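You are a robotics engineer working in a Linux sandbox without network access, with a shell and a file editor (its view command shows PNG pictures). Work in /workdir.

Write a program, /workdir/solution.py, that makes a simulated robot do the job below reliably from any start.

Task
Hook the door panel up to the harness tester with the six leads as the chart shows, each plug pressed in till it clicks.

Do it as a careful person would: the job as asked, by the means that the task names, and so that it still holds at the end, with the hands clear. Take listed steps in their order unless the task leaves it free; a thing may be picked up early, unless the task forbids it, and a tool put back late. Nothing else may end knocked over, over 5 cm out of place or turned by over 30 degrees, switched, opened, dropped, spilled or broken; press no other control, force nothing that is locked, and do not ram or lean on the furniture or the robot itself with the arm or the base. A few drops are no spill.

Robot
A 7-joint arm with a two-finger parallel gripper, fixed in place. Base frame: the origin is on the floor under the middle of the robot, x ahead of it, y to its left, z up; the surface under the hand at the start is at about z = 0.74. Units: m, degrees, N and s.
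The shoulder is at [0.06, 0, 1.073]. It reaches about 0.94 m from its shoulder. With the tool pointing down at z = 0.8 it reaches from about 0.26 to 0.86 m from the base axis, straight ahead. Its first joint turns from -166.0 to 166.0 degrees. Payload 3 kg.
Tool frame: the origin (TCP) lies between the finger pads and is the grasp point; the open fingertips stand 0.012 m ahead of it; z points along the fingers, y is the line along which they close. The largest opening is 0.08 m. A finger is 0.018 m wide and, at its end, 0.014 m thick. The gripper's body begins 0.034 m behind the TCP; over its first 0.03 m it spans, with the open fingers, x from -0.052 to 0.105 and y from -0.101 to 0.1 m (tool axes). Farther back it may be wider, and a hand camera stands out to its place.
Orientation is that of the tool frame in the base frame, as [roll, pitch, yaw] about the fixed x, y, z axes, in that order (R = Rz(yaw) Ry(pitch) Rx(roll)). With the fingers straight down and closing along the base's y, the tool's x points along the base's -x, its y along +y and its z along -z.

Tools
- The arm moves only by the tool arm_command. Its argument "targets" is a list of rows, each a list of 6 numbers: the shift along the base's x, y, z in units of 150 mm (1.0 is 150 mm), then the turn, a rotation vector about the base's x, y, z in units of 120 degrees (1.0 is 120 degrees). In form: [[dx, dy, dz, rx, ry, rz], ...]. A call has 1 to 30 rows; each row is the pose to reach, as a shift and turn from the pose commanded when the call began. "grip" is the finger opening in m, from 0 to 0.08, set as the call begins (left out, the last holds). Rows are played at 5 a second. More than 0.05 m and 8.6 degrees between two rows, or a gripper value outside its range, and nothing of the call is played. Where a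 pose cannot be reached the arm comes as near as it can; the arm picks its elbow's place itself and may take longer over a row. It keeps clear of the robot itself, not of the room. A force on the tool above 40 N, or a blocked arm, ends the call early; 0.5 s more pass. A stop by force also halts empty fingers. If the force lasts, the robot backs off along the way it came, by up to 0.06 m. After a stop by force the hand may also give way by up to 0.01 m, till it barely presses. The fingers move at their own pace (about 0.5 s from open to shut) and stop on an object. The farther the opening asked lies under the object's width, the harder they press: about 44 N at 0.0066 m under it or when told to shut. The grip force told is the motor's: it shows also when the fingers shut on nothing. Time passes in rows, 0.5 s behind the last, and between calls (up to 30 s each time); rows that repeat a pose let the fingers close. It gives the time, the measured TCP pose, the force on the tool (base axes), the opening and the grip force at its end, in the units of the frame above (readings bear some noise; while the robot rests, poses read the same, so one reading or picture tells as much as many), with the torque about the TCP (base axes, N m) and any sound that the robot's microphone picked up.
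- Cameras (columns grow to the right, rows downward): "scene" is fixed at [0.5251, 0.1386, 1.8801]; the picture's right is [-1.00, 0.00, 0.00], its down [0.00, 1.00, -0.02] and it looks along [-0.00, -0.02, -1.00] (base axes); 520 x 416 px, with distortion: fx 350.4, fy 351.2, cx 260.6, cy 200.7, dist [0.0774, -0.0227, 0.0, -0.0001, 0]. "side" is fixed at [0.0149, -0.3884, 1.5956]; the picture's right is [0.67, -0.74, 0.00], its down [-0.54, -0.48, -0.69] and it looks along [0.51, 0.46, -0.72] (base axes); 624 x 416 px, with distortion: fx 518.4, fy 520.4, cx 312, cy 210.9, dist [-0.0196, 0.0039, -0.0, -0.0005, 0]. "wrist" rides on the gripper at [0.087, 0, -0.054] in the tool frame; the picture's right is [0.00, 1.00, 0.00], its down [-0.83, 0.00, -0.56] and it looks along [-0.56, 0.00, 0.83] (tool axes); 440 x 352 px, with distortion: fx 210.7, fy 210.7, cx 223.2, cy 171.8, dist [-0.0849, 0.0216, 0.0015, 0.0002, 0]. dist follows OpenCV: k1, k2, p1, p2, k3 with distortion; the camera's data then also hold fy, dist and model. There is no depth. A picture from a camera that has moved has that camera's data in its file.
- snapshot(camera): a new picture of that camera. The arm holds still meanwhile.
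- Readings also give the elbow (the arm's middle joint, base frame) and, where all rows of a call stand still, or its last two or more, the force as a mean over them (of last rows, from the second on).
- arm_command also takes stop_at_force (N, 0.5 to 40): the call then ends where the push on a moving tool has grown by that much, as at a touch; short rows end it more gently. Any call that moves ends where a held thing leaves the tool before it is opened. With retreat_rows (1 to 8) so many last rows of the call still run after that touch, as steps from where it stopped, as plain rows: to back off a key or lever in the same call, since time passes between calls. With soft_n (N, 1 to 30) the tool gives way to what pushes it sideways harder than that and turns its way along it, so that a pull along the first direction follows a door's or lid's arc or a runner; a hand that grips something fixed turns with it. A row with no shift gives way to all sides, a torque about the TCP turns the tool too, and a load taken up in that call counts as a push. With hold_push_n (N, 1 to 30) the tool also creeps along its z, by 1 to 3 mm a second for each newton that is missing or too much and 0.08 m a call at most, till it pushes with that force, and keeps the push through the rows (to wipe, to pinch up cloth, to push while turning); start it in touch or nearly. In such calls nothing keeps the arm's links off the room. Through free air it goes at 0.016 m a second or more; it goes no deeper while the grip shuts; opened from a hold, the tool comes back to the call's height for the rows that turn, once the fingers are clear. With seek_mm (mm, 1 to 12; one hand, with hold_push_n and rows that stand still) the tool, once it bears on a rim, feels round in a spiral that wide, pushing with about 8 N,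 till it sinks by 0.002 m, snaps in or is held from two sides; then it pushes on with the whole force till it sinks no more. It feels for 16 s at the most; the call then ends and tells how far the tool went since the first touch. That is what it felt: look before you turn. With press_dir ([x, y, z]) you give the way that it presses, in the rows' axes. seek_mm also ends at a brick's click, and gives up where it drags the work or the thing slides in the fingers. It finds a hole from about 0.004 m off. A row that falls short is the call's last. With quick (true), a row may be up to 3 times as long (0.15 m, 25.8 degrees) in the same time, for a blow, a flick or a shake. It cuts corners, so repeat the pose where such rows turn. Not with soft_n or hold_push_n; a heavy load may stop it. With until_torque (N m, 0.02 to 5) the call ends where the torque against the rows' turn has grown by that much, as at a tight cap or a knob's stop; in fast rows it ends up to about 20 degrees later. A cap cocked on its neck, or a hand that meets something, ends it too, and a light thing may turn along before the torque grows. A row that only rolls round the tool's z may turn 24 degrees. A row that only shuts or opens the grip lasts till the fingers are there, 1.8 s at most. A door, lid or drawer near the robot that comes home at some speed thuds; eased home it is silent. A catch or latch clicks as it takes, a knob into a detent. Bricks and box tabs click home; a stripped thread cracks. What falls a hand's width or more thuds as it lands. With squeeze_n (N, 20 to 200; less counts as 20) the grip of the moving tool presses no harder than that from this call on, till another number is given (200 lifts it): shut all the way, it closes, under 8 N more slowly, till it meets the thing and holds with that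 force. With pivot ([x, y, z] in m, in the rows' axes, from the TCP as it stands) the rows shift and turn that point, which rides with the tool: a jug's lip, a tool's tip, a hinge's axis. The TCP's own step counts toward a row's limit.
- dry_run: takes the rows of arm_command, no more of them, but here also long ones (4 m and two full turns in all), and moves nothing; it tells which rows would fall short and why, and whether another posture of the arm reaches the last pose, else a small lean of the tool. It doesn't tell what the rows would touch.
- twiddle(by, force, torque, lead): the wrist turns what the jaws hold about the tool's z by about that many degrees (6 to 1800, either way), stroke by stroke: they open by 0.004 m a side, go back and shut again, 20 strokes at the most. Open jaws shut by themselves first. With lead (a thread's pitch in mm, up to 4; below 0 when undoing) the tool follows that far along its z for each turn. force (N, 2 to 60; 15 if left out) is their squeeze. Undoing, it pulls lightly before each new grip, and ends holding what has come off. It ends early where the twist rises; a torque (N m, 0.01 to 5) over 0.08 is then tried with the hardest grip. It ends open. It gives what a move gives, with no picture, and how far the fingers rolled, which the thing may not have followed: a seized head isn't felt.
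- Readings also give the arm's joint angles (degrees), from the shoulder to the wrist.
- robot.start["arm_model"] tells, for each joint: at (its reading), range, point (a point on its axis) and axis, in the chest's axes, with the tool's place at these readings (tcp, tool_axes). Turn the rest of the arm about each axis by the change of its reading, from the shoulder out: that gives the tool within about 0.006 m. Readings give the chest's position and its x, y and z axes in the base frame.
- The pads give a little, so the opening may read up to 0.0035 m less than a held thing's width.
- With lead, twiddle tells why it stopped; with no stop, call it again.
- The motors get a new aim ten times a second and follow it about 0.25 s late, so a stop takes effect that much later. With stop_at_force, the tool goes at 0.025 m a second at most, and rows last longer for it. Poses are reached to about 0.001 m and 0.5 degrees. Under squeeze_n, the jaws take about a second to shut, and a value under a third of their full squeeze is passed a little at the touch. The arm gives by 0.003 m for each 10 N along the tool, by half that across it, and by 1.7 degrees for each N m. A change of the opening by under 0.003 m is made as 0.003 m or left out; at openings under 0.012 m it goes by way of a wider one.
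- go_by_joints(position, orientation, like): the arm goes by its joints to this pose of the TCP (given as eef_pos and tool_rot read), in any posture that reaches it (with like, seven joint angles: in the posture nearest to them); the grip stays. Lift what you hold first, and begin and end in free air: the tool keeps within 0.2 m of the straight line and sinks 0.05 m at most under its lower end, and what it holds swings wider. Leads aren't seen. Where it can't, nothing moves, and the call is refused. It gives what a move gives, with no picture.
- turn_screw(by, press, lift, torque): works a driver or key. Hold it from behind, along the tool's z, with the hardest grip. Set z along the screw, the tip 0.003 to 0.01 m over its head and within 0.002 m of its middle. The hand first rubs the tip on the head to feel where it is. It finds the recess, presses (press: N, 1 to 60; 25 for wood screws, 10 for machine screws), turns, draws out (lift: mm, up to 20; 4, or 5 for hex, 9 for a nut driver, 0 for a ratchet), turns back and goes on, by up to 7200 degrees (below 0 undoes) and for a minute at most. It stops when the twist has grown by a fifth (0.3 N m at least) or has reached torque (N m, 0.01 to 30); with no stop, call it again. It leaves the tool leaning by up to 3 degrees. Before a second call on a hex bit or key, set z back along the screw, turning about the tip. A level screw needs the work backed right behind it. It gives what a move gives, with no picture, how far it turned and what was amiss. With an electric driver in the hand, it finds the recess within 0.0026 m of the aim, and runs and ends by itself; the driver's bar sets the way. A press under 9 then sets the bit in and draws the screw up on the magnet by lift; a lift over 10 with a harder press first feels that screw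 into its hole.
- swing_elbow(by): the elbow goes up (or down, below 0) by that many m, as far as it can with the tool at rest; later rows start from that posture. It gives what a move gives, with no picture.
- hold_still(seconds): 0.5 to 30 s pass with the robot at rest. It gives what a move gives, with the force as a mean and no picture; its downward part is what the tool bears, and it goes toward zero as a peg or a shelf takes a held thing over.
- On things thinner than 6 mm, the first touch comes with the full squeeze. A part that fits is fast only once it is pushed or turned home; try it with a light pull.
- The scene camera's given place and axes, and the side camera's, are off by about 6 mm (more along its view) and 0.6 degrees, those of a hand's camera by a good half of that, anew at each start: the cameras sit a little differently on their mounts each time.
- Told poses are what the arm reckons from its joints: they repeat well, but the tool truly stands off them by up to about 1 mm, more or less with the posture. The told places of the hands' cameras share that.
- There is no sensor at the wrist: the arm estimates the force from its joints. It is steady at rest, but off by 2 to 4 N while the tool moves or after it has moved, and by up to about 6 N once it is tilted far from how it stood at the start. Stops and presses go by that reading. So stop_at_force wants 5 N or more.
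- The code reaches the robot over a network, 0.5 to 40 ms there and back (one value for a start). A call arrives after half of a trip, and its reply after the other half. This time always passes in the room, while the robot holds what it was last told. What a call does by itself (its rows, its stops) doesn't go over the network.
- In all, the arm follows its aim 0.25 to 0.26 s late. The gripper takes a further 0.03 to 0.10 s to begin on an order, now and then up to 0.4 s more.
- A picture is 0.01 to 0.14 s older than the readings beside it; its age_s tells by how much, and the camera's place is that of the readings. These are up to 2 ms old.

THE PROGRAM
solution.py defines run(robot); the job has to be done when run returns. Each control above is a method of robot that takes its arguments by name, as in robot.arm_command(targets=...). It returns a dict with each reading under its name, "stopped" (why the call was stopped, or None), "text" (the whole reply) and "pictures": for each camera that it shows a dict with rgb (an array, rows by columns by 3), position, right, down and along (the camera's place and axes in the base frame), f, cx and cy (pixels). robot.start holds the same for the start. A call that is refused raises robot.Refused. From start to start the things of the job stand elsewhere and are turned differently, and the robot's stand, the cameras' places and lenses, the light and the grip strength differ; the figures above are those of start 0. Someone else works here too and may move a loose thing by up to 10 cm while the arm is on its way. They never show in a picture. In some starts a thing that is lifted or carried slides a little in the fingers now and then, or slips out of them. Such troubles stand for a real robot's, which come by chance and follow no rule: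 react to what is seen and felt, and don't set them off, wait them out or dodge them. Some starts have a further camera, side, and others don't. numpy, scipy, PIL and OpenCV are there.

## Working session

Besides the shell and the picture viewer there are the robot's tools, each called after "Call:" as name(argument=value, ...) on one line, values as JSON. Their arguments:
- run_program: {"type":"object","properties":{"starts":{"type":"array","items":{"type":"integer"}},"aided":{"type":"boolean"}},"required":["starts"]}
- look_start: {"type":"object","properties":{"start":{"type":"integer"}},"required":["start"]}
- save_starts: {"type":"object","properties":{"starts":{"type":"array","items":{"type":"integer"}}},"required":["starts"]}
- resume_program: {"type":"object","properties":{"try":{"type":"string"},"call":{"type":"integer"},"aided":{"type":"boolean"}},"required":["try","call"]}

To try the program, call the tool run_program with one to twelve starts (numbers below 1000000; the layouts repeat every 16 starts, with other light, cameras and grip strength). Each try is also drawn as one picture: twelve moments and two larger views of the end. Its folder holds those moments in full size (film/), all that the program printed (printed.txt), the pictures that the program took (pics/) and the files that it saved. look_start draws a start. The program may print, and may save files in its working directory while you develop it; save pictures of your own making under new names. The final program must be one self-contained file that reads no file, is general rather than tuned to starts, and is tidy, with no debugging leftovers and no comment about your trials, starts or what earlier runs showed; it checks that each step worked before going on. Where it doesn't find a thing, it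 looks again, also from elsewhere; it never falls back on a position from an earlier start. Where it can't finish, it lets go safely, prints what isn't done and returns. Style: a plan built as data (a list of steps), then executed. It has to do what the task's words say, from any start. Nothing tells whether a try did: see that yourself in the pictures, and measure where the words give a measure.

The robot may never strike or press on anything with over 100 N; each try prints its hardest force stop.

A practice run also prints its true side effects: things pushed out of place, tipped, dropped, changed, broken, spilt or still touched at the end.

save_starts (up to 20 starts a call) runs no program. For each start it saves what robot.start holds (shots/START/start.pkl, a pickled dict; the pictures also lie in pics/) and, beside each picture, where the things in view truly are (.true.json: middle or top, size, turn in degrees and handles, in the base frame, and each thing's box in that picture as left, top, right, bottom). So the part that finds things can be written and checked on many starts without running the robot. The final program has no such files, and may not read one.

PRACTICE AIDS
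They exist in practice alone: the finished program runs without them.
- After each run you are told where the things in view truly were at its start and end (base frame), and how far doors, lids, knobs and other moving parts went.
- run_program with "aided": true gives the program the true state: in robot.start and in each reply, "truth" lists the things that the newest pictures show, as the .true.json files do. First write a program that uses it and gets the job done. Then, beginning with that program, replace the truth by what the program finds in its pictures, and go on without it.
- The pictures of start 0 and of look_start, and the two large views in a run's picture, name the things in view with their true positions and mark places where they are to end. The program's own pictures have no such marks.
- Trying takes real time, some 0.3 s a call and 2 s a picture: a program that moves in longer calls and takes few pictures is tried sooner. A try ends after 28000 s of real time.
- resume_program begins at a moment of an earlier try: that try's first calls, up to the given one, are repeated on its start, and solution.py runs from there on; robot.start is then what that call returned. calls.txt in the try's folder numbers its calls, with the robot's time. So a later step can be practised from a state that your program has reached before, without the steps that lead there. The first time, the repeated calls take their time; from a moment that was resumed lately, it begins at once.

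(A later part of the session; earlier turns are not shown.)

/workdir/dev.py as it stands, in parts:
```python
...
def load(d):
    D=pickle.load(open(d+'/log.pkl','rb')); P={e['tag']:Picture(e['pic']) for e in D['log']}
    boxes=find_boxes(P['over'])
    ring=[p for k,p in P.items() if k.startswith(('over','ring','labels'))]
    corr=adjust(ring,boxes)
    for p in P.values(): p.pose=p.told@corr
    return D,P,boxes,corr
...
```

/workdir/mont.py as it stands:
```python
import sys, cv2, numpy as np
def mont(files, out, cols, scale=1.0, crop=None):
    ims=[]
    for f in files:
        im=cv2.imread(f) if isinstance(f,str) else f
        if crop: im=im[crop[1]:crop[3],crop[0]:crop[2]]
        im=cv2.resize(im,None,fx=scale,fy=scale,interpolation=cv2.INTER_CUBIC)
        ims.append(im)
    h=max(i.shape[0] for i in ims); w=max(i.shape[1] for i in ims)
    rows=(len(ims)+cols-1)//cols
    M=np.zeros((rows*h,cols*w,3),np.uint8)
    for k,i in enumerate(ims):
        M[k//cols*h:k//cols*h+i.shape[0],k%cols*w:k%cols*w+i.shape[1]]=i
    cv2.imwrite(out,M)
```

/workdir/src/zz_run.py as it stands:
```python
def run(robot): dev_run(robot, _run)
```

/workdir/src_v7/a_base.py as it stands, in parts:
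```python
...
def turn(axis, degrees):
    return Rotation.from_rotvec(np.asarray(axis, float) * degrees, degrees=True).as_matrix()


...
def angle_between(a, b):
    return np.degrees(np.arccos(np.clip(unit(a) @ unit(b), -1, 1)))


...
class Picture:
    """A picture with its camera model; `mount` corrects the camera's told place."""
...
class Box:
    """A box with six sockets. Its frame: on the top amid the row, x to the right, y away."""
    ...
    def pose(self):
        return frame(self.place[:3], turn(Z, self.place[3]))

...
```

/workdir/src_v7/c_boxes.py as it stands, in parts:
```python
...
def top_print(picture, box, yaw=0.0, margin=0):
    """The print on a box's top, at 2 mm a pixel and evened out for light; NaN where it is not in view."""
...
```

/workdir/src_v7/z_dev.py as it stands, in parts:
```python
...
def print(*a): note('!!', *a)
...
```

```bash
cd /workdir; cat ns.sh nn.sh; ./ns.sh runs/054_start53 | cut -c1-260
```

```text
#!/bin/bash
# one line per step
./nn.sh $1 400 | python -c "
import sys,re
out=''
for l in sys.stdin:
    l=l.strip()
    if l.startswith('{'): continue
    m=re.match(r'== (\w+) (\w+) (\d) call (\d+) t (\d+)',l)
    if m: out+='\n%s%s%s@%s'%(m[1][0],m[2][0].upper(),m[3],m[4]); continue
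    m=re.match(r'grasp@.*ang (-?\d+) w(\d) lean (\d+)',l)
    if m: out+=' g%s/%s/l%s'%(m[1],'nw'[int(m[2])],m[3]); continue
    m=re.match(r'hold@\d+ \[(.*?)\] (-?\d+) w\d ov(\d+).*match ([\d.]+) (\w+)',l)
    if m: out+=' h%s,ov%s%s'%(m[2],m[3],'' if m[5]=='used' else '?' if float(m[4])>0.26 else '!'); continue
    m=re.match(r'looks@\d+ (\w+) match ([\d.]+) rise ([-\d.]+) true(.*)',l)
    if m: out+=' L%s(%s,%s%s)'%(m[1][0],m[2],m[3],m[4].replace(' ','')); continue
    m=re.match(r'felt@\d+ (.*)',l)
    if m: out+=' f'+m[1]; continue
    m=re.match(r'call (\d+) (\S+) F \[.*?\] ?(.*)',l)
    if m:
        w=m[2].split('/'); r=m[3]
        if 'untwist' in w: out+=' U'
        elif w[-1]=='enter' and 'SANK' in r: out+=' SNAP' if 'snap' in r else ' sank'
        elif w[-1] in('thumb','ease') and r in ('','snap'): out+=' snap' if r else ''
        elif 'TOUCH' in r: out+=' T:'+w[-2]
        else: out+=' [%s %s %s]'%(m[1],'/'.join(w[-2:]),r[:55])
        continue
    m=re.match(r'!! \w+ lead into \w+ socket \d: (.*)',l)
    if m: out+=' !!'+m[1][:50]; continue
    out+=' | '+l[:110]
print(out.strip())
"
#!/bin/bash
# compact notes
grep -v "feel_rise/touch F.*the force on the tool changed" runs/$1/notes.txt | sed -e 's/stopped in row [0-9]*: //' -e 's/it sank and bears again, or is held from two sides;/SANK/' -e 's/the force on the tool changed by as much as was aske/TOUCH/' -e 's/ \[\]$//' -e 's/  */ /g' -e 's/, /,/g' | cut -c1-${2:-130}
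grep: runs/runs/054_start53/notes.txt: No such file or directory
```

```bash
cd /workdir; ./ns.sh 054_start53 | cut -c1-1500; grep -A16 'BUG' runs/054_start53/notes.txt | cut -c1-200
```

```text
wP5@22 g60/w/l30 h56,ov181? h1,ov108 h1,ov108 SNAP LT(0.33,-0.6)
wT3@52 U g70/n/l6 h65,ov214? h11,ov128 h13,ov112 | !! the tester has been shifted by 0.002 m h11,ov156 SNAP LT(0.28,0.2)
bP2@90 g60/n/l30 h58,ov169? h6,ov73 h6,ov69 SNAP LT(0.35,-0.4)
bT4@120 g60/w/l30 h55,ov164? h4,ov68 | !! the tester has been shifted by 0.002 m h4,ov81 | cable@141 166 | swept@145 -180 h3,ov79 sank f5.0 snap f1.8 [162 settle/draw_out pop] | drawn out@162 h6,ov173 | cable@164 146 | swept@168 145 h6,ov176 SNAP LT(0.28,-0.4)
rP1@177 U g60/w/l30 h56,ov190? h8,ov99 h7,ov92 SNAP LT(0.38,-0.4)
rT2@209 U g-90/w/l0 h-94,ov210! h-9,ov92 h-7,ov89 SNAP LT(0.34,-0.4)
gP6@243 g60/n/l30 h56,ov172? h7,ov80 h7,ov79 SNAP LT(0.33,0.3)
gT5@273 U g90/n/l0 h75,ov228 h13,ov107 h13,ov112 SNAP LT(0.33,-0.2)
yT1@306 g60/w/l30 h57,ov176? h6,ov78 h6,ov77 SNAP LT(0.33,-0.3)
yP3@337 g70/n/l20 h56,ov209 h8,ov182 | !! the panel has been shifted by 0.113 m h8,ov157 h8,ov167 | cable@366 174 T:sweep | swept@370 35 h8,ov174! | cable@371 144 T:sweep | swept@375 145 h9,ov169 | cable@376 139 [377 clear/sweep ] T:sweep | swept@380 -145 h9,ov173 | cable@381 134 T:enter T:enter sank h8,ov164 | cable@388 139 T:sweep | swept@392 35 h8,ov159 | cable@393 139 T:sweep | swept@397 145 h9,ov163 | cable@398 144 T:sweep | swept@402 -145 h8,ov160 | cable@403 174 T:enter T:enter h8,ov155 | cable@411 139 T:sweep | swept@415 35 h9,ov159 | cable@416 139 T:sweep | swept@420 145 h8,ov163 | cable@421 139 T:sweep | swept@425 -145 h8,ov158 | cable@426 139 T:enter T:enter sank !!the plug did not go into its socket | put down at [-0.37,0.07] call 437
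yP3@443 f13.3 f11.8 f11.1 f11.2 f11.5 [475 settle/draw_out pop] | drawn out@475 | !! the panel has been shifted by 0.112 m h10,ov147 h10,ov149 sank [486 seat/thumb the held thing left the tool; the commanded pose is] f12.6 [488 seat/thumb the force on the tool passed its limit at 40 N (the sna] f4.4 f2.3 [499 settle/draw_out pop] | drawn out@499 h11,ov33 h31,ov84 !!the plug has turned in the fingers | !!!! BUG Traceback (most recent call last): | File "solution.py",line 1942,in wrapped | try: r = f(self,*a,**k) | ~^^^^^^^^^^^^^^^ | File "solution.py",line 1503,in put_down | sockets,shunned = self.bench.sockets_of(self.lead),self.tried[-1][:3,3] * (1,1,0) + Z * TABLE_Z | ~~~~~~~~~~^^^^ | IndexError: list index out of range |  | !! while putting the lead down: bug
yP3@516 fNone g70/n/l20 !!the fingers stand at 0.0213 m: the plug is askew o | put down at [-0.37,0.07] call 545
yP3@552 g60/w/l30 !!the fingers stand at 0.0222 m: the plug is askew o | put down at [-0.35,0.02] call 569
yP3@576 g60/w/l30 !!the fingers stand at 0.0218 m: the plug is askew o | put down at [-0.37,0.07] call 589
yP3@596 f0.2 [610 lay_anew/draw_out pop] | drawn out@610 h9,ov162 SNAP LT(0.39,-0.2) | laid anew@624 g60/w/l30 h57,ov184? h7,ov104 h9,ov85 | cable@644 24 | swept@648 35 h8,ov91 SNAP LT(0.35,0.1)
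oT6@657 g60/w/l30 h56,ov179? h7,ov79 h7,ov78 | cable@679 -134 | swept@683 -145 h7,ov82 SNAP LT(0.38,-0.1)
oP4@691 g80/w/l10 h78,ov205? h10,ov102 h11,ov102 sank f5.0 snap f-0.2 | !! the red plug has come out of panel socket 1
rP1@737 U fNone | no grasp [[-0.018,0.049,0.015]] | pinched [0.108,0.0,0.004] opening 0.0024 call 768 !!the plug has to be laid elsewhere first T:is_out T:shed | shed@771 T:is_out T:shed | shed@773 T:is_out T:shed | shed@775 T:is_out T:shed | shed@777 T:is_out | !! while putting the lead down: the hand is caught in the leads | !! the tester has been shifted by 0.013 m
rP1@785 | !! the panel has been shifted by 0.002 m | no grasp [[-0.028,0.04,0.019]] [802 fetch/pinch the force on the tool passed its limit at 42 N (the pop] !!the arm stopped: the force on the tool passed its  | !! while putting the lead down: the arm stopped: fell short [806 is_out/touch thud] | !! the tester has been shifted by 0.023 m | !! the panel has been shifted by 0.002 m
rP1@810 g60/w/l9 h57,ov225? h11,ov161 h14,ov139 SNAP LT(0.30,0.0) | !! the red plug has come out of tester socket 2
rT2@851 U fNone | no grasp [[-0.124,0.024,0.047]] [884 fetch/pinch pop] | pinched [0.068,0.0,0.004] opening 0.0031 call 884 !!the plug has to be laid elsewhere first | put down at [-0.38,-0.01] call 887 | !! the panel has been shifted by 0.015 m
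rT2@894 g80/n/l10 h81,ov196? h2,ov156 h4,ov156 | cable@918 -105 | swept@922 -145 h2,ov144 | cable@923 -50 | swept@927 -35 h1,ov144 | cable@928 -155 | swept@932 145 h3,ov134 | cable@933 -75 SNAP LF(0.13,9.0) f-0.0 | !! the red plug has come out of panel socket 1 | !! Not done: red lead into panel socket 1 | END seated 11 t 1982 cpu 91
!!!! BUG Traceback (most recent call last):
  File "solution.py", line 1942, in wrapped
    try: r = f(self, *a, **k)
             ~^^^^^^^^^^^^^^^
  File "solution.py", line 1503, in put_down
    sockets, shunned = self.bench.sockets_of(self.lead), self.tried[-1][:3, 3] * (1, 1, 0) + Z * TABLE_Z
                                                         ~~~~~~~~~~^^^^
IndexError: list index out of range

!! while putting the lead down: bug
== yellow panel 3 call 516 t 1061 q [38, 19, 8, 99, -3, 76, -2]
  felt@524 None
  grasp@536 plug [-0.301, 0.094, 0.009] r 0.72 head -78 pitch 0 xup 0.00 | ang 70 w0 lean 20 open 24 of 1 err []
!! yellow lead into panel socket 3: the fingers stand at 0.0213 m: the plug is askew or has slipped out
  put down at [-0.37, 0.07] call 545
== yellow panel 3 call 552 t 1141 q [41, 20, 4, 99, -2, 77, -3]
  grasp@560 plug [-0.361, 0.073, 0.007] r 0.73 head -130 pitch 0 xup 1.00 | ang 60 w1 lean 30 open 27 of 1 err []
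```

```bash
cd /workdir; cat src/c_boxes.py src/f_bench.py
```

```text
def find_boxes(picture):
    """Both boxes roughly, from one picture that shows all twelve sockets."""
    for score, tester, light in socket_rows(picture, "tester")[:2]:
        for other, panel, dim in socket_rows(picture, "panel")[:3]:
            x, y, _ = apply(inverse(tester.pose), panel.place[:3])
            if min(score, other) > 0.6 and light > dim and abs(x) < 0.1 and -0.2 < y < -0.05:
                return tester, panel
    return None


def ring_sightings(picture, box):
    """The pixels of the box's sockets that this picture shows clearly, by socket."""
    step, found = 0.0005, {}
    offsets = np.arange(-54, 55) * step
    for index, socket in enumerate(box.sockets):
        place = frame(socket, box.pose[:3, :3])
        patch = picture.sample(picture.grey, plane_points(place, offsets, offsets), np.nan)
        sight = socket - picture.pose[:3, 3]
        if np.isnan(patch[18:-18, 18:-18]).any() or angle_between(sight, -Z) > 55:
            continue
        pattern = ring_pattern(step, 0.7 * np.linalg.norm(sight) / picture.focal[0], 0.017)
        match = cv2.matchTemplate(np.nan_to_num(patch), pattern, cv2.TM_CCOEFF_NORMED)
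        _, best, _, (column, row) = cv2.minMaxLoc(match[1:-1, 1:-1])
        if best > 0.65:
            peak = [centre + 1 - (len(match) - 1) / 2 + (c - a) / (2 * (2 * b - a - c) + 1e-9)
                    for centre, (a, b, c) in ((column, match[row + 1, column:column + 3]),
                                              (row, match[row:row + 3, column + 1]))]
            found[index] = picture.project(apply(place, np.r_[peak, 0] * step))
    return found


def socket_offset(picture, box, index):
    """How far a socket lies from where it is thought to be, by the rings in one picture."""
    rings = ring_sightings(picture, box)
    if not rings:
        return np.zeros(3)
    offsets = picture.on_level(list(rings.values()), box.place[2]) - box.sockets[list(rings)]
    weights = (np.linalg.norm(offsets, axis=1) < 0.003) / (1 + np.abs(np.array(list(rings)) - index)) ** 2
    return weights @ offsets / (weights.sum() + 0.02)


def cable_side(picture, socket):
    """The level direction from a socket to the cables that cross its ring, or None where the ring is whole."""
    angles = np.arange(0, 360, 5)
    ways = np.array([turn(Z, angle)[:, 0] for angle in angles])
    spokes = picture.sample(picture.rgb, socket + ways[:, None] * np.linspace(RING - 0.004, RING + 0.0025, 14)[:, None])
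    bright = spokes.max(2)
    ring = bright[:, 3:-3].min(1)
    depth = 1 - ring / (np.minimum(bright[:, :4].max(1), bright[:, -4:].max(1)) + 1)
    tinted = ((bright - spokes.min(2)) / (bright + 15))[:, 5:-5].mean(1) > 0.42
    crossed = angles[(depth < 0.4 * np.median(depth)) | tinted]
    if not len(crossed):
        return None
    return -ways[np.abs(wrap(angles[:, None] - crossed)).min(1).argmax()]


def adjust(pictures, boxes):
    """Fit the boxes and the hand camera's mounting to all pictures; returns the mounting."""
    spread = np.array([0.004] * 3 + [0.008] * 3)
    tops = np.array([TABLE_Z + HEIGHT[box.name] for box in boxes])
    values = np.r_[np.zeros(6), boxes[0].place, boxes[1].place]
    for _ in range(3):
        seen = [(picture, which, ring_sightings(picture, box))
                for picture in pictures for which, box in enumerate(boxes)]
        seen = [entry for entry in seen if entry[2]]

        def misfit(v):
            sockets = [Box("", *v[6:10]).sockets, Box("", *v[10:]).sockets]
            errors = [picture.project(sockets[which][list(rings)], picture.told @ nudge(v[:6]))
                      - list(rings.values()) for picture, which, rings in seen]
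            return np.r_[np.concatenate(errors).ravel() / 0.5, v[:6] / spread, (v[[8, 12]] - tops) / 0.0002]

        if sum(len(rings) for _, _, rings in seen) < 30:
            raise Trouble("too few sockets showed in the pictures")
        fit = least_squares(misfit, values, loss="soft_l1", x_scale="jac")
        values = fit.x
        boxes[0].place, boxes[1].place = values[6:10], values[10:]
        for picture in pictures:
            picture.pose = picture.told @ nudge(values[:6])
    if np.median(np.abs(fit.fun)) > 2.0:
        raise Trouble("the pictures disagree on where the sockets are")
    return nudge(values[:6])


def top_print(picture, box, yaw=0.0, margin=0):
    """The print on a box's top, at 2 mm a pixel and evened out for light; NaN where it is not in view."""
    near, far = DEPTH[box.name]
    xs, ys = (low + 0.002 * np.arange(-margin, round((high - low) / 0.002) + margin)
              for low, high in ((0.006 - BOX_END, BOX_END - 0.004), (max(near, -0.05) + 0.006, far - 0.004)))
    grey = picture.sample(picture.grey, plane_points(box.pose @ frame(rotation=turn(Z, yaw)), xs, ys), np.nan)
    seen = np.isfinite(grey).astype(np.float32)
    light = np.log(np.nan_to_num(grey) + 10) * seen
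    fine, coarse = (cv2.GaussianBlur(light, (0, 0), blur) / (cv2.GaussianBlur(seen, (0, 0), blur) + 1e-6)
                    for blur in (0.8, 4))
    return np.where(seen, np.clip(fine - coarse, -0.3, 0.3), np.float32(np.nan))


def follow(picture, box):
    """Find a box again by its print if the picture shows that it has been shifted."""
    def likeness(place):
        seen = top_print(picture, Box(box.name, *place))
        known = np.isfinite(seen)
        return np.corrcoef(seen[known], box.face[known])[0, 1] if known.mean() > 0.4 else 0.0

    def search(yaw):
        match = cv2.matchTemplate(np.nan_to_num(top_print(picture, box, yaw, 60)), box.face, cv2.TM_CCORR_NORMED)
        _, score, _, corner = cv2.minMaxLoc(match)
        return score, box.place + (*turn(Z, box.place[3] + yaw)[:2, :2] @ (np.array(corner) - 60) * 0.002, 0, yaw)

    def refine(place):
        units = np.array([(0.0015, 0, 0, 0), (0, 0.0015, 0, 0), (0, 0, 0, 0.6)])
        fit = minimize(lambda v: -likeness(place + v @ units), np.zeros(3), method="Nelder-Mead",
                       options={"initial_simplex": np.eye(4, 3, -1), "xatol": 0.1, "fatol": 0.001})
        return -fit.fun, place + fit.x @ units

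    if np.isnan(top_print(picture, box)).mean() > 0.5 or angle_between(box.place[:3] - picture.pose[:3, 3], -Z) > 50:
        return
    stayed = likeness(box.place)
    fits = [refine(box.place)]
    if stayed < 0.55:
        fits.append(refine(max(map(search, range(-30, 31)), key=lambda fit: fit[0])[1]))
    score, place = max(fits, key=lambda fit: fit[0])
    if score > max(0.42, stayed + 0.1):
        print(f"the {box.name} has been shifted by {np.linalg.norm((place - box.place)[:2]):.3f} m")
        box.place = place


# ---------------------------------------------------------------- room for the hand

def skin(low, high, step):
    """Points on the surface of a block."""
    axes = [np.linspace(a, b, int(abs(b - a) / step) + 2) for a, b in zip(low, high)]
    points = np.array(list(itertools.product(*axes)))
    return points[(np.isclose(points, low) | np.isclose(points, high)).any(1)]


HAND_BODY = np.vstack([skin((-0.023, -0.101, -0.046), (0.023, 0.101, -0.034), 0.012),     # palm
                       skin((-0.033, -0.103, -0.100), (0.033, 0.103, -0.046), 0.018),
                       skin((-0.054, -0.025, -0.100), (-0.033, 0.025, -0.044), 0.012),    # its back
                       skin((0.060, -0.030, -0.100), (0.106, 0.030, -0.056), 0.012),      # camera
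                       skin((-0.05, -0.05, -0.28), (0.05, 0.05, -0.10), 0.03)])           # wrist
FINGER = np.vstack([skin((-0.009, 0, -0.009), (0.009, 0.014, 0.012), 0.007),
                    skin((-0.0105, 0.002, -0.034), (0.0105, 0.025, -0.016), 0.012)])
CABLE = 0.345                       # from plug to plug
TAIL_REACH = 0.245                  # how far from its socket a lead's other plug can lie
TABLE = (-0.55, -0.2), (0.55, 0.4)  # the part of the table that is worked on, about the panel's sockets


def finger_points(opening):
    return np.vstack([FINGER + Y * opening / 2, (FINGER + Y * opening / 2) * (1, -1, 1)])


class Bench:
    """What stands on the table, and which sockets hold a plug."""

    def __init__(self, tester, panel, chart):
        self.tester, self.panel, self.chart = tester, panel, chart
        self.seated = {}                                        # (box, socket) -> colour
        yaw = panel.place[3] + wrap(tester.place[3] - panel.place[3]) / 2
        self.top = frame((*panel.place[:2], TABLE_Z), turn(Z, yaw))
        self.spots = plane_points(self.top, *(np.arange(low, high, 0.004) for low, high in zip(*TABLE)))
        self.litter = {}                                        # colour -> the spots its lead covers

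    @property
    def boxes(self):
        return self.tester, self.panel

    @property
    def middle(self):
        return (self.tester.place[:3] + self.panel.place[:3]) / 2

    @staticmethod
    def bounds(box):
        near, far = DEPTH[box.name]
        return np.array((-BOX_END, near, -HEIGHT[box.name])), np.array((BOX_END, far, 0))

    def sockets_of(self, colour):
        return [(box, index) for (box, index), other in self.seated.items() if other == colour]

    def anchor(self, colour):
        """Where the lead leaves its plugged end, if it has one."""
        return next((box.sockets[index] + Z * 0.035 for box, index in self.sockets_of(colour)), None)

    def outward(self, point):
        """The direction from the boxes to the end of the table that this point is nearer to."""
        return self.top[:3, 0] * np.copysign(1, apply(inverse(self.top), point)[0])

    def floor(self, point):
        """The height of what lies under a point."""
        for box in self.boxes:
            (low, high), local = self.bounds(box), apply(inverse(box.pose), point)
            if np.all((low < local)[:2] & (local < high)[:2]):
                return box.place[2]
        return TABLE_Z

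    def solids(self):
        """Everything rigid, and whatever may stand beyond the table's ends, as (frame, low corner, high corner)."""
        width, height = CHART_SIZE
        foot = frame(self.chart[:3, 3], turn(Z, heading(self.chart[:3, 0])))
        solids = [(box.pose, *self.bounds(box)) for box in self.boxes]
        solids += [(self.panel.pose, (-0.17, -0.103, 0), (0.16, -0.058, 0.021)),
                   (self.chart, (-width / 2 - 0.005, 0, -0.03), (width / 2 + 0.005, height + 0.005, 0.008)),
                   (foot, (-width / 2 - 0.005, 0, 0), (width / 2 + 0.005, 0.18, 0.006)),
                   (self.top, (TABLE[1][0], -1, -1), (1, 1, 1)), (self.top, (-1, -1, -1), (TABLE[0][0], 1, 1))]
        return solids + [(box.pose, (SOCKET_X[i] - x, -y, 0), (SOCKET_X[i] + x, y, top)) for box, i in self.seated
                         for x, y, top in ((WIDE / 2, THICK / 2, LONG), (SLEEVE[1], SLEEVE[1], LONG / 2 - SLEEVE[2]))]

    def clearance(self, points):
        """How far the points stay from the things on the table."""
        gaps = []
        for pose, low, high in self.solids():
            local = apply(inverse(pose), points)
            gaps.append(np.maximum(low - local, local - high).max(-1).min())
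        return min(gaps)

    def room(self, pose, opening):
        """How far the hand stays from those things and, but for its fingers, from a lying plug."""
        body, fingers = apply(pose, HAND_BODY), apply(pose, finger_points(opening))
        return min(self.clearance(np.vstack([body, fingers])), body[:, 2].min() - TABLE_Z - 0.012)

    def is_free(self, pose, margin):
        """Whether the open hand is clear of all things and does not reach down between the plugged leads."""
        x, y, z = apply(inverse(self.top) @ pose, finger_points(0.08)).T
        among_cables = self.seated and np.any((np.abs(x) < BOX_END + 0.02) & (np.abs(y - 0.05) < 0.15) & (z < 0.2))
        return not among_cables and self.room(pose, 0.08) > margin

    def note_litter(self, views):
        """Update where the leads lie on the table."""
        spots = self.spots + Z * 0.005
        seen = np.min([view.picture.sample(view.open, spots) for view in views], 0) > 0.9
        for colour in views[0].colour:
            covered = np.min([view.picture.sample(cv2.dilate(view.own(colour), np.ones((3, 3))), spots)
                              for view in views], 0)
            self.litter[colour] = np.where(seen, covered, self.litter.get(colour, 0))

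    def clear_place(self, places, ignored):
        """The best of some (cost, place on the table) by how near other leads lie, as (cost, place).
        A plug that is laid down may be drawn back toward the boxes by its cable."""
        litter = sum(spots for colour, spots in self.litter.items() if colour not in ignored) + 0 * self.spots[..., 0]

        def crowd(place):
            offsets = (self.spots - place + self.outward(place) * 0.025) @ self.top[:3, :2]
            return np.sum(litter * np.exp(-np.sum((offsets / (0.05, 0.033)) ** 2, -1)))

        return min(((cost + 0.02 * crowd(place)
                     + 20 * max(np.linalg.norm(place[:2]) - 0.74, 0.42 - np.linalg.norm(place[:2]), 0)
                     + 20 * max(0.08 - self.clearance(place[None] + Z * 0.003), 0), place)
                    for cost, place in places), key=lambda option: option[0])

    def tail_place(self, box, index, ignored, shunned=None):
        """Where the loose end of a lead that is in this socket can rest, as (cost, place)."""
        socket, places = np.r_[box.sockets[index][:2], TABLE_Z], []
        for angle, short in itertools.product(range(-36, 37, 4), (0, 0.025, 0.05)):
            place = socket + turn(Z, angle) @ self.outward(socket) * (TAIL_REACH - short)
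            y = apply(inverse(self.top), place)[1]
            if y > -0.09 and (shunned is None or np.linalg.norm(place - shunned) > 0.04):
                places.append((abs(angle) / 90 + max(y - 0.08, 0) * 10 + short * 5, place))
        return self.clear_place(places, ignored)

    def lead_place(self, near, ignored, shunned):
        """Where the held plug of a free lead can be laid, as (cost, place)."""
        places = [apply(self.top, (x, y, 0)) for x in (-0.34, -0.28, 0.28, 0.34) for y in np.arange(-0.04, 0.17, 0.03)]
        return self.clear_place([(2 * np.linalg.norm(place - near), place) for place in places
                                 if np.linalg.norm(place - shunned) > 0.04], ignored)

    def mask(self, view):
        """Tell a view where fixed things, or things off the table, may show in a lead's colour."""
        rows, columns = view.open.shape
        pixels = np.stack(np.meshgrid(np.arange(1.5, columns, 4), np.arange(1.5, rows, 4)), -1)
        local = apply(inverse(self.top), view.picture.on_level(pixels, TABLE_Z))[:, :2]
        on_table = np.all((local > TABLE[0]) & (local < TABLE[1]), 1).reshape(pixels.shape[:2])
        for telling in view.telling.values():
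            telling *= cv2.resize(on_table.astype(np.float32), (columns, rows))
        width, height = CHART_SIZE
        view.blank(apply(self.chart, block((-width / 2 - 0.005, -0.003, -0.02), (width / 2 + 0.005, height + 0.01, 0))),
                   view.telling.values())
        view.blank(apply(self.tester.pose, block((-0.17, 0.048, 0), (0.02, 0.086, 0))), [view.telling["blue"]])
        view.blank(apply(self.panel.pose, block((0.06, -0.10, 0), (0.105, -0.06, 0.018))),
                   [view.telling["orange"], view.telling["yellow"]])
        for box in self.boxes:
            low, high = self.bounds(box)
            view.blank(apply(box.pose, block(low - 0.002, high + 0.002)), [view.telling["white"]])
```

```bash
cd /workdir; grep -H "has been shifted" runs/*/notes.txt | awk '{split($1,a,"/"); v=$(NF-1); if (v>0.005) print a[2], $3, v}'; cat dev.py | head -80; cat t_fol.py; cat t_track.py | head -60
```

```text
017_start27 panel 0.108
017_start27 panel 0.108
017_start27 panel 0.006
017_start27 panel 0.106
017_start27 panel 0.100
017_start27 panel 0.006
017_start27 panel 0.104
017_start27 panel 0.114
017_start27 panel 0.012
017_start27 panel 0.106
017_start27 panel 0.034
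017_start27 panel 0.094
017_start27 panel 0.058
017_start27 panel 0.118
017_start27 panel 0.088
017_start27 panel 0.116
017_start27 panel 0.050
017_start27 panel 0.060
017_start27 panel 0.060
017_start27 panel 0.006
017_start27 panel 0.060
017_start27 panel 0.059
017_start27 panel 0.064
017_start27 panel 0.064
017_start27 panel 0.006
017_start27 panel 0.008
017_start27 panel 0.006
017_start27 panel 0.007
017_start27 panel 0.010
017_start27 panel 0.064
017_start27 panel 0.104
017_start27 panel 0.009
017_start27 panel 0.116
017_start27 panel 0.007
017_start27 panel 0.102
017_start27 panel 0.116
017_start27 panel 0.054
017_start27 panel 0.054
017_start27 panel 0.046
017_start27 panel 0.006
017_start27 panel 0.058
017_start27 panel 0.118
017_start27 panel 0.120
017_start27 panel 0.006
017_start27 panel 0.052
017_start27 panel 0.007
017_start27 panel 0.054
017_start27 panel 0.116
017_start27 panel 0.012
017_start27 panel 0.116
017_start27 panel 0.006
017_start27 panel 0.062
017_start27 panel 0.012
017_start27 panel 0.108
017_start27 panel 0.058
017_start27 panel 0.006
017_start27 panel 0.008
017_start27 panel 0.114
017_start27 panel 0.056
017_start27 panel 0.007
017_start27 panel 0.062
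017_start27 panel 0.120
017_start27 panel 0.022
017_start27 panel 0.108
017_start27 panel 0.062
017_start27 panel 0.012
017_start27 panel 0.108
017_start27 panel 0.058
017_start27 panel 0.006
017_start27 panel 0.008
017_start27 panel 0.114
017_start27 panel 0.108
017_start27 panel 0.108
017_start27 panel 0.114
017_start27 panel 0.006
017_start27 panel 0.008
017_start27 panel 0.012
017_start27 panel 0.006
017_start27 panel 0.006
017_start27 panel 0.116
017_start27 panel 0.046
017_start27 panel 0.006
017_start27 panel 0.062
017_start27 panel 0.062
017_start27 panel 0.056
017_start27 panel 0.112
017_start27 panel 0.120
017_start27 panel 0.118
017_start27 panel 0.006
022_start19 tester 0.027
022_start19 panel 0.017
031_start29 panel 0.012
031_start29 tester 0.021
031_start29 tester 0.013
031_start29 tester 0.042
031_start29 panel 0.010
050_start47 panel 0.017
050_start48 panel 0.035
050_start48 panel 0.012
054_start53 panel 0.113
054_start53 panel 0.112
054_start53 tester 0.013
054_start53 tester 0.023
054_start53 panel 0.015
import pickle,sys,time,glob,json
for f in sorted(glob.glob('/workdir/src/[a-y]_*.py')): exec(open(f).read(),globals())
from mont import mont
np.set_printoptions(precision=4,suppress=True,linewidth=160)
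def load(d):
    D=pickle.load(open(d+'/log.pkl','rb')); P={e['tag']:Picture(e['pic']) for e in D['log']}
    boxes=find_boxes(P['over'])
    ring=[p for k,p in P.items() if k.startswith(('over','ring','labels'))]
    corr=adjust(ring,boxes)
    for p in P.values(): p.pose=p.told@corr
    return D,P,boxes,corr
def balance_of(p,panel):
    lab=p.sample(p.rgb,plane_points(panel.pose,np.arange(-0.16,0.16,0.001),np.arange(-0.04,-0.027,0.001))).reshape(-1,3)
    g=lab.sum(1); w=lab[g>np.percentile(g,70)].mean(0); return w.mean()/w
def draw(im,p,T,sc=1,col=(255,255,0),off=(0,0)):
    for part in PLUG_PARTS[:3]:
        uv=(p.project(apply(T,part))-off+0.5)*sc-0.5
        for a,b in EDGES: cv2.line(im,tuple(np.rint(uv[a]*16).astype(int)),tuple(np.rint(uv[b]*16).astype(int)),col,1,cv2.LINE_AA,4)
def crop(p,T,r=32,sc=4):
    u,v=np.rint(p.project(T[:3,3])).astype(int)
    big=cv2.copyMakeBorder(p.rgb[...,::-1].astype(np.uint8),400,400,400,400,0)
    u=np.clip(u,-300,700);v=np.clip(v,-300,600)
    im=cv2.resize(big[v-r+400:v+r+400,u-r+400:u+r+400],None,fx=sc,fy=sc,interpolation=cv2.INTER_CUBIC); draw(im,p,T,sc,off=(u-r,v-r)); return im
class Fake:
    def __init__(s): s.start=pickle.load(open(sorted(glob.glob('/workdir/shots/*/start.pkl'))[0],'rb'))
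def offline(rundir,call,start=None):
    """A Job as it stood at a logged call (views = the two newest look pictures)."""
    D=pickle.load(open('/workdir/runs/%s/log.pkl'%rundir,'rb')); f=Fake()
    k=int(rundir.split('start')[1])
    for cand in (k,k%16):
        if glob.glob('/workdir/shots/%d/start.pkl'%cand): f.start=pickle.load(open('/workdir/shots/%d/start.pkl'%cand,'rb')); break
    job=Job(f); job.arm.correction,job.balance,job.wiring=D['corr'],D['balance'],D['wiring']
    b=job.bench=Bench(Box('tester',*D['bench'][0]),Box('panel',*D['bench'][1]),D['bench'][2])
    e=[e for e in D['log'] if e['kind']=='state' and e['n']<=call][-1]
    for box,face,place in zip(b.boxes,D['faces'],e['places']): box.face,box.place=face,place
    b.seated={(getattr(b,k[0]),k[1]):v for k,v in e['seated'].items()}
    job.last_seen=dict(e['last_seen']); b.litter={k:np.float32(v) for k,v in e['litter'].items()}; job.lead=e['tag'][0]
    job.views=[]
    for e in [e for e in D['log'] if e['kind']=='pic' and e['n']<=call and 'look_at' in e['stack']][-2:]:
        job.arm.state=dict([m for m in D['log'] if m['kind']=='move' and m['n']<e['n']][-1]['r'])
        job.snap=lambda: Picture(e['pic'],D['corr']); job.views.append(job.view())
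    job.arm.state=dict([m for m in D['log'] if m['kind']=='move' and m['n']<=call][-1]['r'])
    return job,D
from dev import *
import time
def likeness(picture, box, place):
    print_ = top_print(picture, Box(box.name, *place))
    seen = np.isfinite(print_)
    return np.corrcoef(print_[seen], box.face[seen])[0, 1], seen.mean()
for run in sys.argv[1:]:
    D=pickle.load(open('runs/%s/log.pkl'%run,'rb'))
    if not D.get('faces'): print(run,'no faces'); continue
    boxes=[Box('tester',*D['bench'][0]),Box('panel',*D['bench'][1])]
    for b,f in zip(boxes,D['faces']): b.face=f
    for e in D['log']:
        if e['kind']!='pic' or e['cam']!='wrist': continue
        p=Picture(e['pic'],D['corr']); out=''
        for b in boxes:
            if np.isnan(top_print(p,b)).mean()>0.6: continue
            t=time.time()
            s0,share=likeness(p,b,b.place)
            fit=minimize(lambda v:-likeness(p,b,b.place+np.r_[v[0]*1e-3,v[1]*1e-3,0,v[2]*0.4])[0],np.zeros(3),method='Nelder-Mead',options=dict(initial_simplex=np.vstack([np.zeros(3),np.eye(3)*1.5]),xatol=0.1,fatol=1e-3))
            out+=' | %s d%.2f a%2.0f seen %.2f %.2f->%.2f %s'%(b.name[0],np.linalg.norm(b.place[:3]-p.pose[:3,3]),angle_between(b.place[:3]-p.pose[:3,3],-Z),share,s0,-fit.fun,np.round(fit.x,1))
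        if out: print(run,e['n'],'/'.join(e['stack'])[-20:],out)
from dev import *
STEP=0.002
def grid(box,margin=0.0):
    near,far=DEPTH[box.name]; near=max(near,-0.05)
    return np.arange(-BOX_END+0.006-margin,BOX_END-0.005+margin,STEP),np.arange(near+0.006-margin,far-0.005+margin,STEP)
def relief(p,pts):
    g=p.sample(p.grey,pts,np.nan); ok=np.isfinite(g).astype(np.float32); g=np.log(np.nan_to_num(g)+10)
    f=lambda s: cv2.GaussianBlur(g*ok,(0,0),s)/(cv2.GaussianBlur(ok,(0,0),s)+1e-6)
    return np.clip(f(0.8)-f(4),-0.3,0.3)*ok,ok
for d in sorted(glob.glob('runs/%s*'%sys.argv[1])):
    D=pickle.load(open(d+'/log.pkl','rb')); L=D['log']
    boxes=Box('tester',*D['bench'][0]),Box('panel',*D['bench'][1]); P=[(e,Picture(e['pic'],D['corr'])) for e in L if e['kind']=='pic' and e['cam']=='wrist']
    print(d)
    for b in boxes:
        ref=[relief(p,plane_points(b.pose,*grid(b))) for e,p in P[:6]]
        tpl=np.nanmedian([np.where(ok>0,r,np.nan) for r,ok in ref],0).astype(np.float32); tpl=np.nan_to_num(tpl)
        out=[]; last=None
        for e,p in P[6:]:
            r,ok=relief(p,plane_points(b.pose,*grid(b)))
            if ok.mean()<0.5 or angle_between(b.place[:3]-p.pose[:3,3],-Z)>50: continue
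            best=(0,)
            for yaw in np.arange(-10,10.1,1):
                r,ok=relief(p,plane_points(b.pose@frame(rotation=turn(Z,yaw)),*grid(b,0.06)))
                m=cv2.matchTemplate(r,tpl,cv2.TM_CCORR_NORMED); _,v,_,(c,w)=cv2.minMaxLoc(m)
                best=max(best,(v,(c-30)*2,(w-30)*2,yaw))
            if best[0]>0.4 and best[1:]!=last: out.append('%d:%.2f(%d,%d,%d)'%(e['n'],*best)); last=best[1:]
        print('  ',b.name,' '.join(out[:24]))
```

```bash
cd /workdir; ./nn.sh 054_start53 160 | sed -n '/== yellow panel 3 call 337/,/cable@371/p'; python show.py 054_start53 356 372 3 1.0; cat show.py
```

```text
== yellow panel 3 call 337 t 724 q [62,23,2,98,-1,60,-160]
 grasp@345 plug [-0.307,0.045,0.009] r 0.68 head 172 pitch 0 xup 0.00 | ang 70 w0 lean 20 open 24 of 1 err
 hold@352 [7.8,-0.3,7.0] 56 w0 ov209 guess [4.0,8.0] 70 match 0.40 used 
 hold@359 [-4.1,0.5,10.2] 8 w0 ov182 guess [-3.0,13.0] 4 match 0.42 used 
!! the panel has been shifted by 0.113 m
 hold@363 [-5.5,0.0,10.7] 8 w0 ov157 guess [-4.0,10.0] 8 match 0.36 used 
 hold@366 [-4.8,0.3,10.6] 8 w0 ov167 guess [-5.0,11.0] 8 match 0.28 used 
 cable@366 174
 call 368 clear/sweep/touch F [-1,1,2] TOUCH 
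 swept@370 35
 hold@371 [-4.6,0.6,10.3] 8 w0 ov174 guess [-5.0,11.0] 8 match 0.25 KEPT 
 cable@371 144
4
# usage: show.py rundir from_call to_call [cols scale]   -> v/show.png
from dev import *
d=glob.glob('runs/'+sys.argv[1])[0]; a,b=int(sys.argv[2]),int(sys.argv[3])
cols=int(sys.argv[4]) if len(sys.argv)>4 else 4; sc=float(sys.argv[5]) if len(sys.argv)>5 else 1.0
only=sys.argv[6] if len(sys.argv)>6 else None
D=pickle.load(open(d+'/log.pkl','rb')); L=D['log']; ims=[]
for i,e in enumerate(L):
    if e['kind']!='pic' or not a<=e['n']<=b: continue
    if only and not any(o in ' '.join(e['stack']+[e['cam']]) for o in only.split(',')): continue
    p=Picture(e['pic'],D['corr'] if e['cam']=='wrist' else np.eye(4))
    im=cv2.resize(p.rgb[...,::-1].astype(np.uint8),None,fx=sc,fy=sc,interpolation=cv2.INTER_CUBIC)
    for f in L[i+1:i+6]:
        if f['kind']=='hold' and f['n']==e['n']: draw(im,p,e['pose']@Hold(*f['hold']).pose,sc)
        if f['kind']=='plugs' and f['n']-e['n']<=2:
            for T in f['plugs']: draw(im,p,T,sc)
    cv2.putText(im,'%d %s'%(e['n'],' '.join(s for s in e['stack'] if s not in('snap','view','run'))[-40:]),(3,12),0,0.45,(0,255,255),1); ims.append(im)
mont(ims,'v/show.png',cols,1); print(len(ims))
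```

View /workdir/v/show.png

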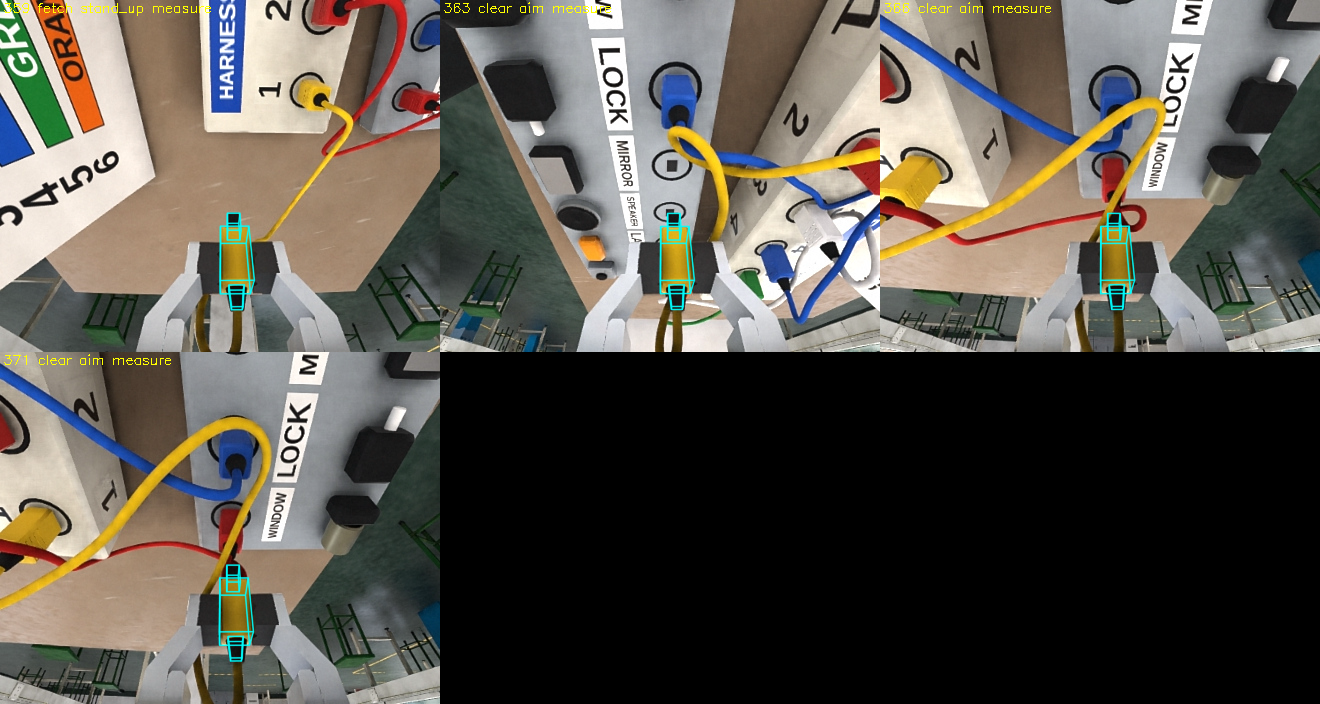

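```bash
cd /workdir; cat > t_fol2.py <<'E'
from dev import *
from multiprocessing import Pool
def one(run):
    D=pickle.load(open(run+'/log.pkl','rb')); out=[]
    if not D.get('faces'): return out
    boxes=[Box('tester',*D['bench'][0]),Box('panel',*D['bench'][1])]
    for b,f in zip(boxes,D['faces']): b.face=f
    started=False
    for e in D['log']:
        if e['kind']=='state':
            started=True
            for b,p in zip(boxes,e['places']): b.place=p.copy()
        if not started or e['kind']!='pic' or e['cam']!='wrist': continue
        picture=Picture(e['pic'],D['corr'])
        for box in boxes:
            def likeness(place):
                seen = top_print(picture, Box(box.name, *place)); known = np.isfinite(seen)
                return (np.corrcoef(seen[known], box.face[known])[0, 1] if known.mean() > 0.4 else 0.0), known.mean()
            def search(yaw):
                match = cv2.matchTemplate(np.nan_to_num(top_print(picture, box, yaw, 60)), box.face, cv2.TM_CCORR_NORMED)
                _, score, _, corner = cv2.minMaxLoc(match)
                return score, box.place + (*turn(Z, box.place[3] + yaw)[:2, :2] @ (np.array(corner) - 60) * 0.002, 0, yaw)
            def refine(place):
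                units = np.array([(0.0015, 0, 0, 0), (0, 0.0015, 0, 0), (0, 0, 0, 0.6)])
                fit = minimize(lambda v: -likeness(place + v @ units)[0], np.zeros(3), method="Nelder-Mead", options={"initial_simplex": np.eye(4, 3, -1), "xatol": 0.1, "fatol": 0.001})
                return -fit.fun, place + fit.x @ units
            if np.isnan(top_print(picture, box)).mean() > 0.5 or angle_between(box.place[:3] - picture.pose[:3, 3], -Z) > 50: continue
            s0,sh=likeness(box.place); s1,p1=refine(box.place); s2,p2=s1,p1
            if s0<0.55: s2,p2=refine(max(map(search, range(-30, 31)), key=lambda fit: fit[0])[1])
            out.append((run[5:],e['n'],box.name,e['stack'][-1],np.linalg.norm(box.place[:3]-picture.pose[:3,3]),sh,s0,s1,np.linalg.norm((p1-box.place)[:2]),s2,np.linalg.norm((p2-box.place)[:2]),(p2-box.place)[3],likeness(p2)[1]))
            score,place=max((s1,p1),(s2,p2),key=lambda f:f[0])
            if score>max(0.42,s0+0.1): box.place=place
    return out
if __name__=='__main__':
    runs=sorted(sum((glob.glob('runs/%s*'%a) for a in sys.argv[1:]),[]))
    with Pool(2) as p: R=sum(p.map(one,runs,1),[])
    pickle.dump(R,open('v/fol2.pkl','wb'))
E
OMP_NUM_THREADS=1 timeout 570 python t_fol2.py 054 050 031_start29 022_start19; python - <<'E'
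import pickle,numpy as np
R=pickle.load(open('/workdir/v/fol2.pkl','rb')); print(len(R))
for r in R:
    if r[10]>0.005 and r[9]>0.3: print('%s %d %s %s d%.2f seen %.2f stay %.2f ref %.2f(%.3f) search %.2f (%.3f %.0f) seen %.2f'%r)
for nm in('tester','panel'):
  for near in (0,1):
    s=np.array([r[7] for r in R if r[2]==nm and (r[4]<0.22)==near]); print(nm,near,len(s),np.percentile(s,[0,1,5,25,50,75]).round(2))
E
```

```text
multiprocessing.pool.RemoteTraceback: 
"""
Traceback (most recent call last):
  File "/workdir/t_fol2.py", line 4, in one
    D=pickle.load(open(run+'/log.pkl','rb')); out=[]
                  ~~~~^^^^^^^^^^^^^^^^^^^^^
FileNotFoundError: [Errno 2] No such file or directory: 'runs/022_start19/log.pkl'
"""

The above exception was the direct cause of the following exception:

Traceback (most recent call last):
  File "/workdir/t_fol2.py", line 36, in <module>
    with Pool(2) as p: R=sum(p.map(one,runs,1),[])
                             ~~~~~^^^^^^^^^^^^
FileNotFoundError: [Errno 2] No such file or directory: 'runs/022_start19/log.pkl'
Traceback (most recent call last):
  File "<stdin>", line 2, in <module>
FileNotFoundError: [Errno 2] No such file or directory: '/workdir/v/fol2.pkl'
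```

```bash
cd /workdir; ls runs/*/log.pkl | wc -l; OMP_NUM_THREADS=1 timeout 570 python t_fol2.py 054 050; python - <<'E'
import pickle,numpy as np
R=pickle.load(open('/workdir/v/fol2.pkl','rb')); print(len(R))
for r in R:
    if r[10]>0.005 and r[9]>0.3: print('%s %d %s %s d%.2f seen %.2f stay %.2f ref %.2f(%.3f) search %.2f (%.3f %.0f) seen %.2f'%r)
for nm in('tester','panel'):
  for near in (0,1):
    s=np.array([r[7] for r in R if r[2]==nm and (r[4]<0.22)==near]); print(nm,near,len(s),np.percentile(s,[0,1,5,25,50,75]).round(2))
E
```

```text
67multiprocessing.pool.RemoteTraceback: 
"""
Traceback (most recent call last):
  File "/workdir/t_fol2.py", line 30, in one
    out.append((run[5:],e['n'],box.name,e['stack'][-1],np.linalg.norm(box.place[:3]-picture.pose[:3,3]),sh,s0,s1,np.linalg.norm((p1-box.place)[:2]),s2,np.linalg.norm((p2-box.place)[:2]),(p2-box.place)[3],likeness(p2)[1]))
                                        ~~~~~~~~~~^^^^
IndexError: list index out of range
"""

The above exception was the direct cause of the following exception:

Traceback (most recent call last):
  File "/workdir/t_fol2.py", line 36, in <module>
    with Pool(2) as p: R=sum(p.map(one,runs,1),[])
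                             ~~~~~^^^^^^^^^^^^
IndexError: list index out of range
Traceback (most recent call last):
  File "<stdin>", line 2, in <module>
FileNotFoundError: [Errno 2] No such file or directory: '/workdir/v/fol2.pkl'
```

```bash
cd /workdir; sed -i "s/e\['stack'\]\[-1\]/(['-']+e['stack'])[-1]/" t_fol2.py; OMP_NUM_THREADS=1 timeout 570 python t_fol2.py 054 050; python - <<'E'
import pickle,numpy as np
R=pickle.load(open('/workdir/v/fol2.pkl','rb')); print(len(R))
for r in R:
    if r[10]>0.005 and r[9]>0.3: print('%s %d %s %s d%.2f seen %.2f stay %.2f ref %.2f(%.3f) search %.2f (%.3f %.0f) seen %.2f'%r)
for nm in('tester','panel'):
  for near in (0,1):
    s=np.array([r[7] for r in R if r[2]==nm and (r[4]<0.22)==near]); print(nm,near,len(s),np.percentile(s,[0,1,5,25,50,75]).round(2))
E
```

```text
1739
050_start47 664 panel measure d0.17 seen 0.94 stay -0.01 ref 0.13(0.004) search 0.72 (0.017 5) seen 0.98
050_start48 536 panel look_at d0.33 seen 1.00 stay -0.00 ref 0.07(0.004) search 0.72 (0.035 11) seen 1.00
050_start48 922 panel look_at d0.33 seen 1.00 stay 0.02 ref 0.12(0.008) search 0.57 (0.012 -2) seen 1.00
054_start53 363 panel measure d0.17 seen 0.86 stay 0.43 ref 0.46(0.001) search 0.60 (0.112 -0) seen 0.54
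054_start53 477 panel measure d0.15 seen 0.89 stay 0.54 ref 0.65(0.002) search 0.88 (0.112 0) seen 0.58
054_start53 783 tester look_at d0.31 seen 1.00 stay 0.06 ref 0.17(0.006) search 0.67 (0.013 4) seen 1.00
054_start53 808 tester look_at d0.31 seen 1.00 stay -0.06 ref 0.09(0.003) search 0.67 (0.023 1) seen 1.00
054_start53 892 panel look_at d0.32 seen 1.00 stay -0.00 ref 0.50(0.015) search 0.50 (0.015 -4) seen 1.00
tester 0 675 [0.09 0.39 0.54 0.64 0.7  0.81]
tester 1 184 [0.36 0.4  0.44 0.63 0.82 0.9 ]
panel 0 677 [0.07 0.35 0.42 0.54 0.61 0.78]
panel 1 203 [0.13 0.22 0.27 0.57 0.67 0.86]
```

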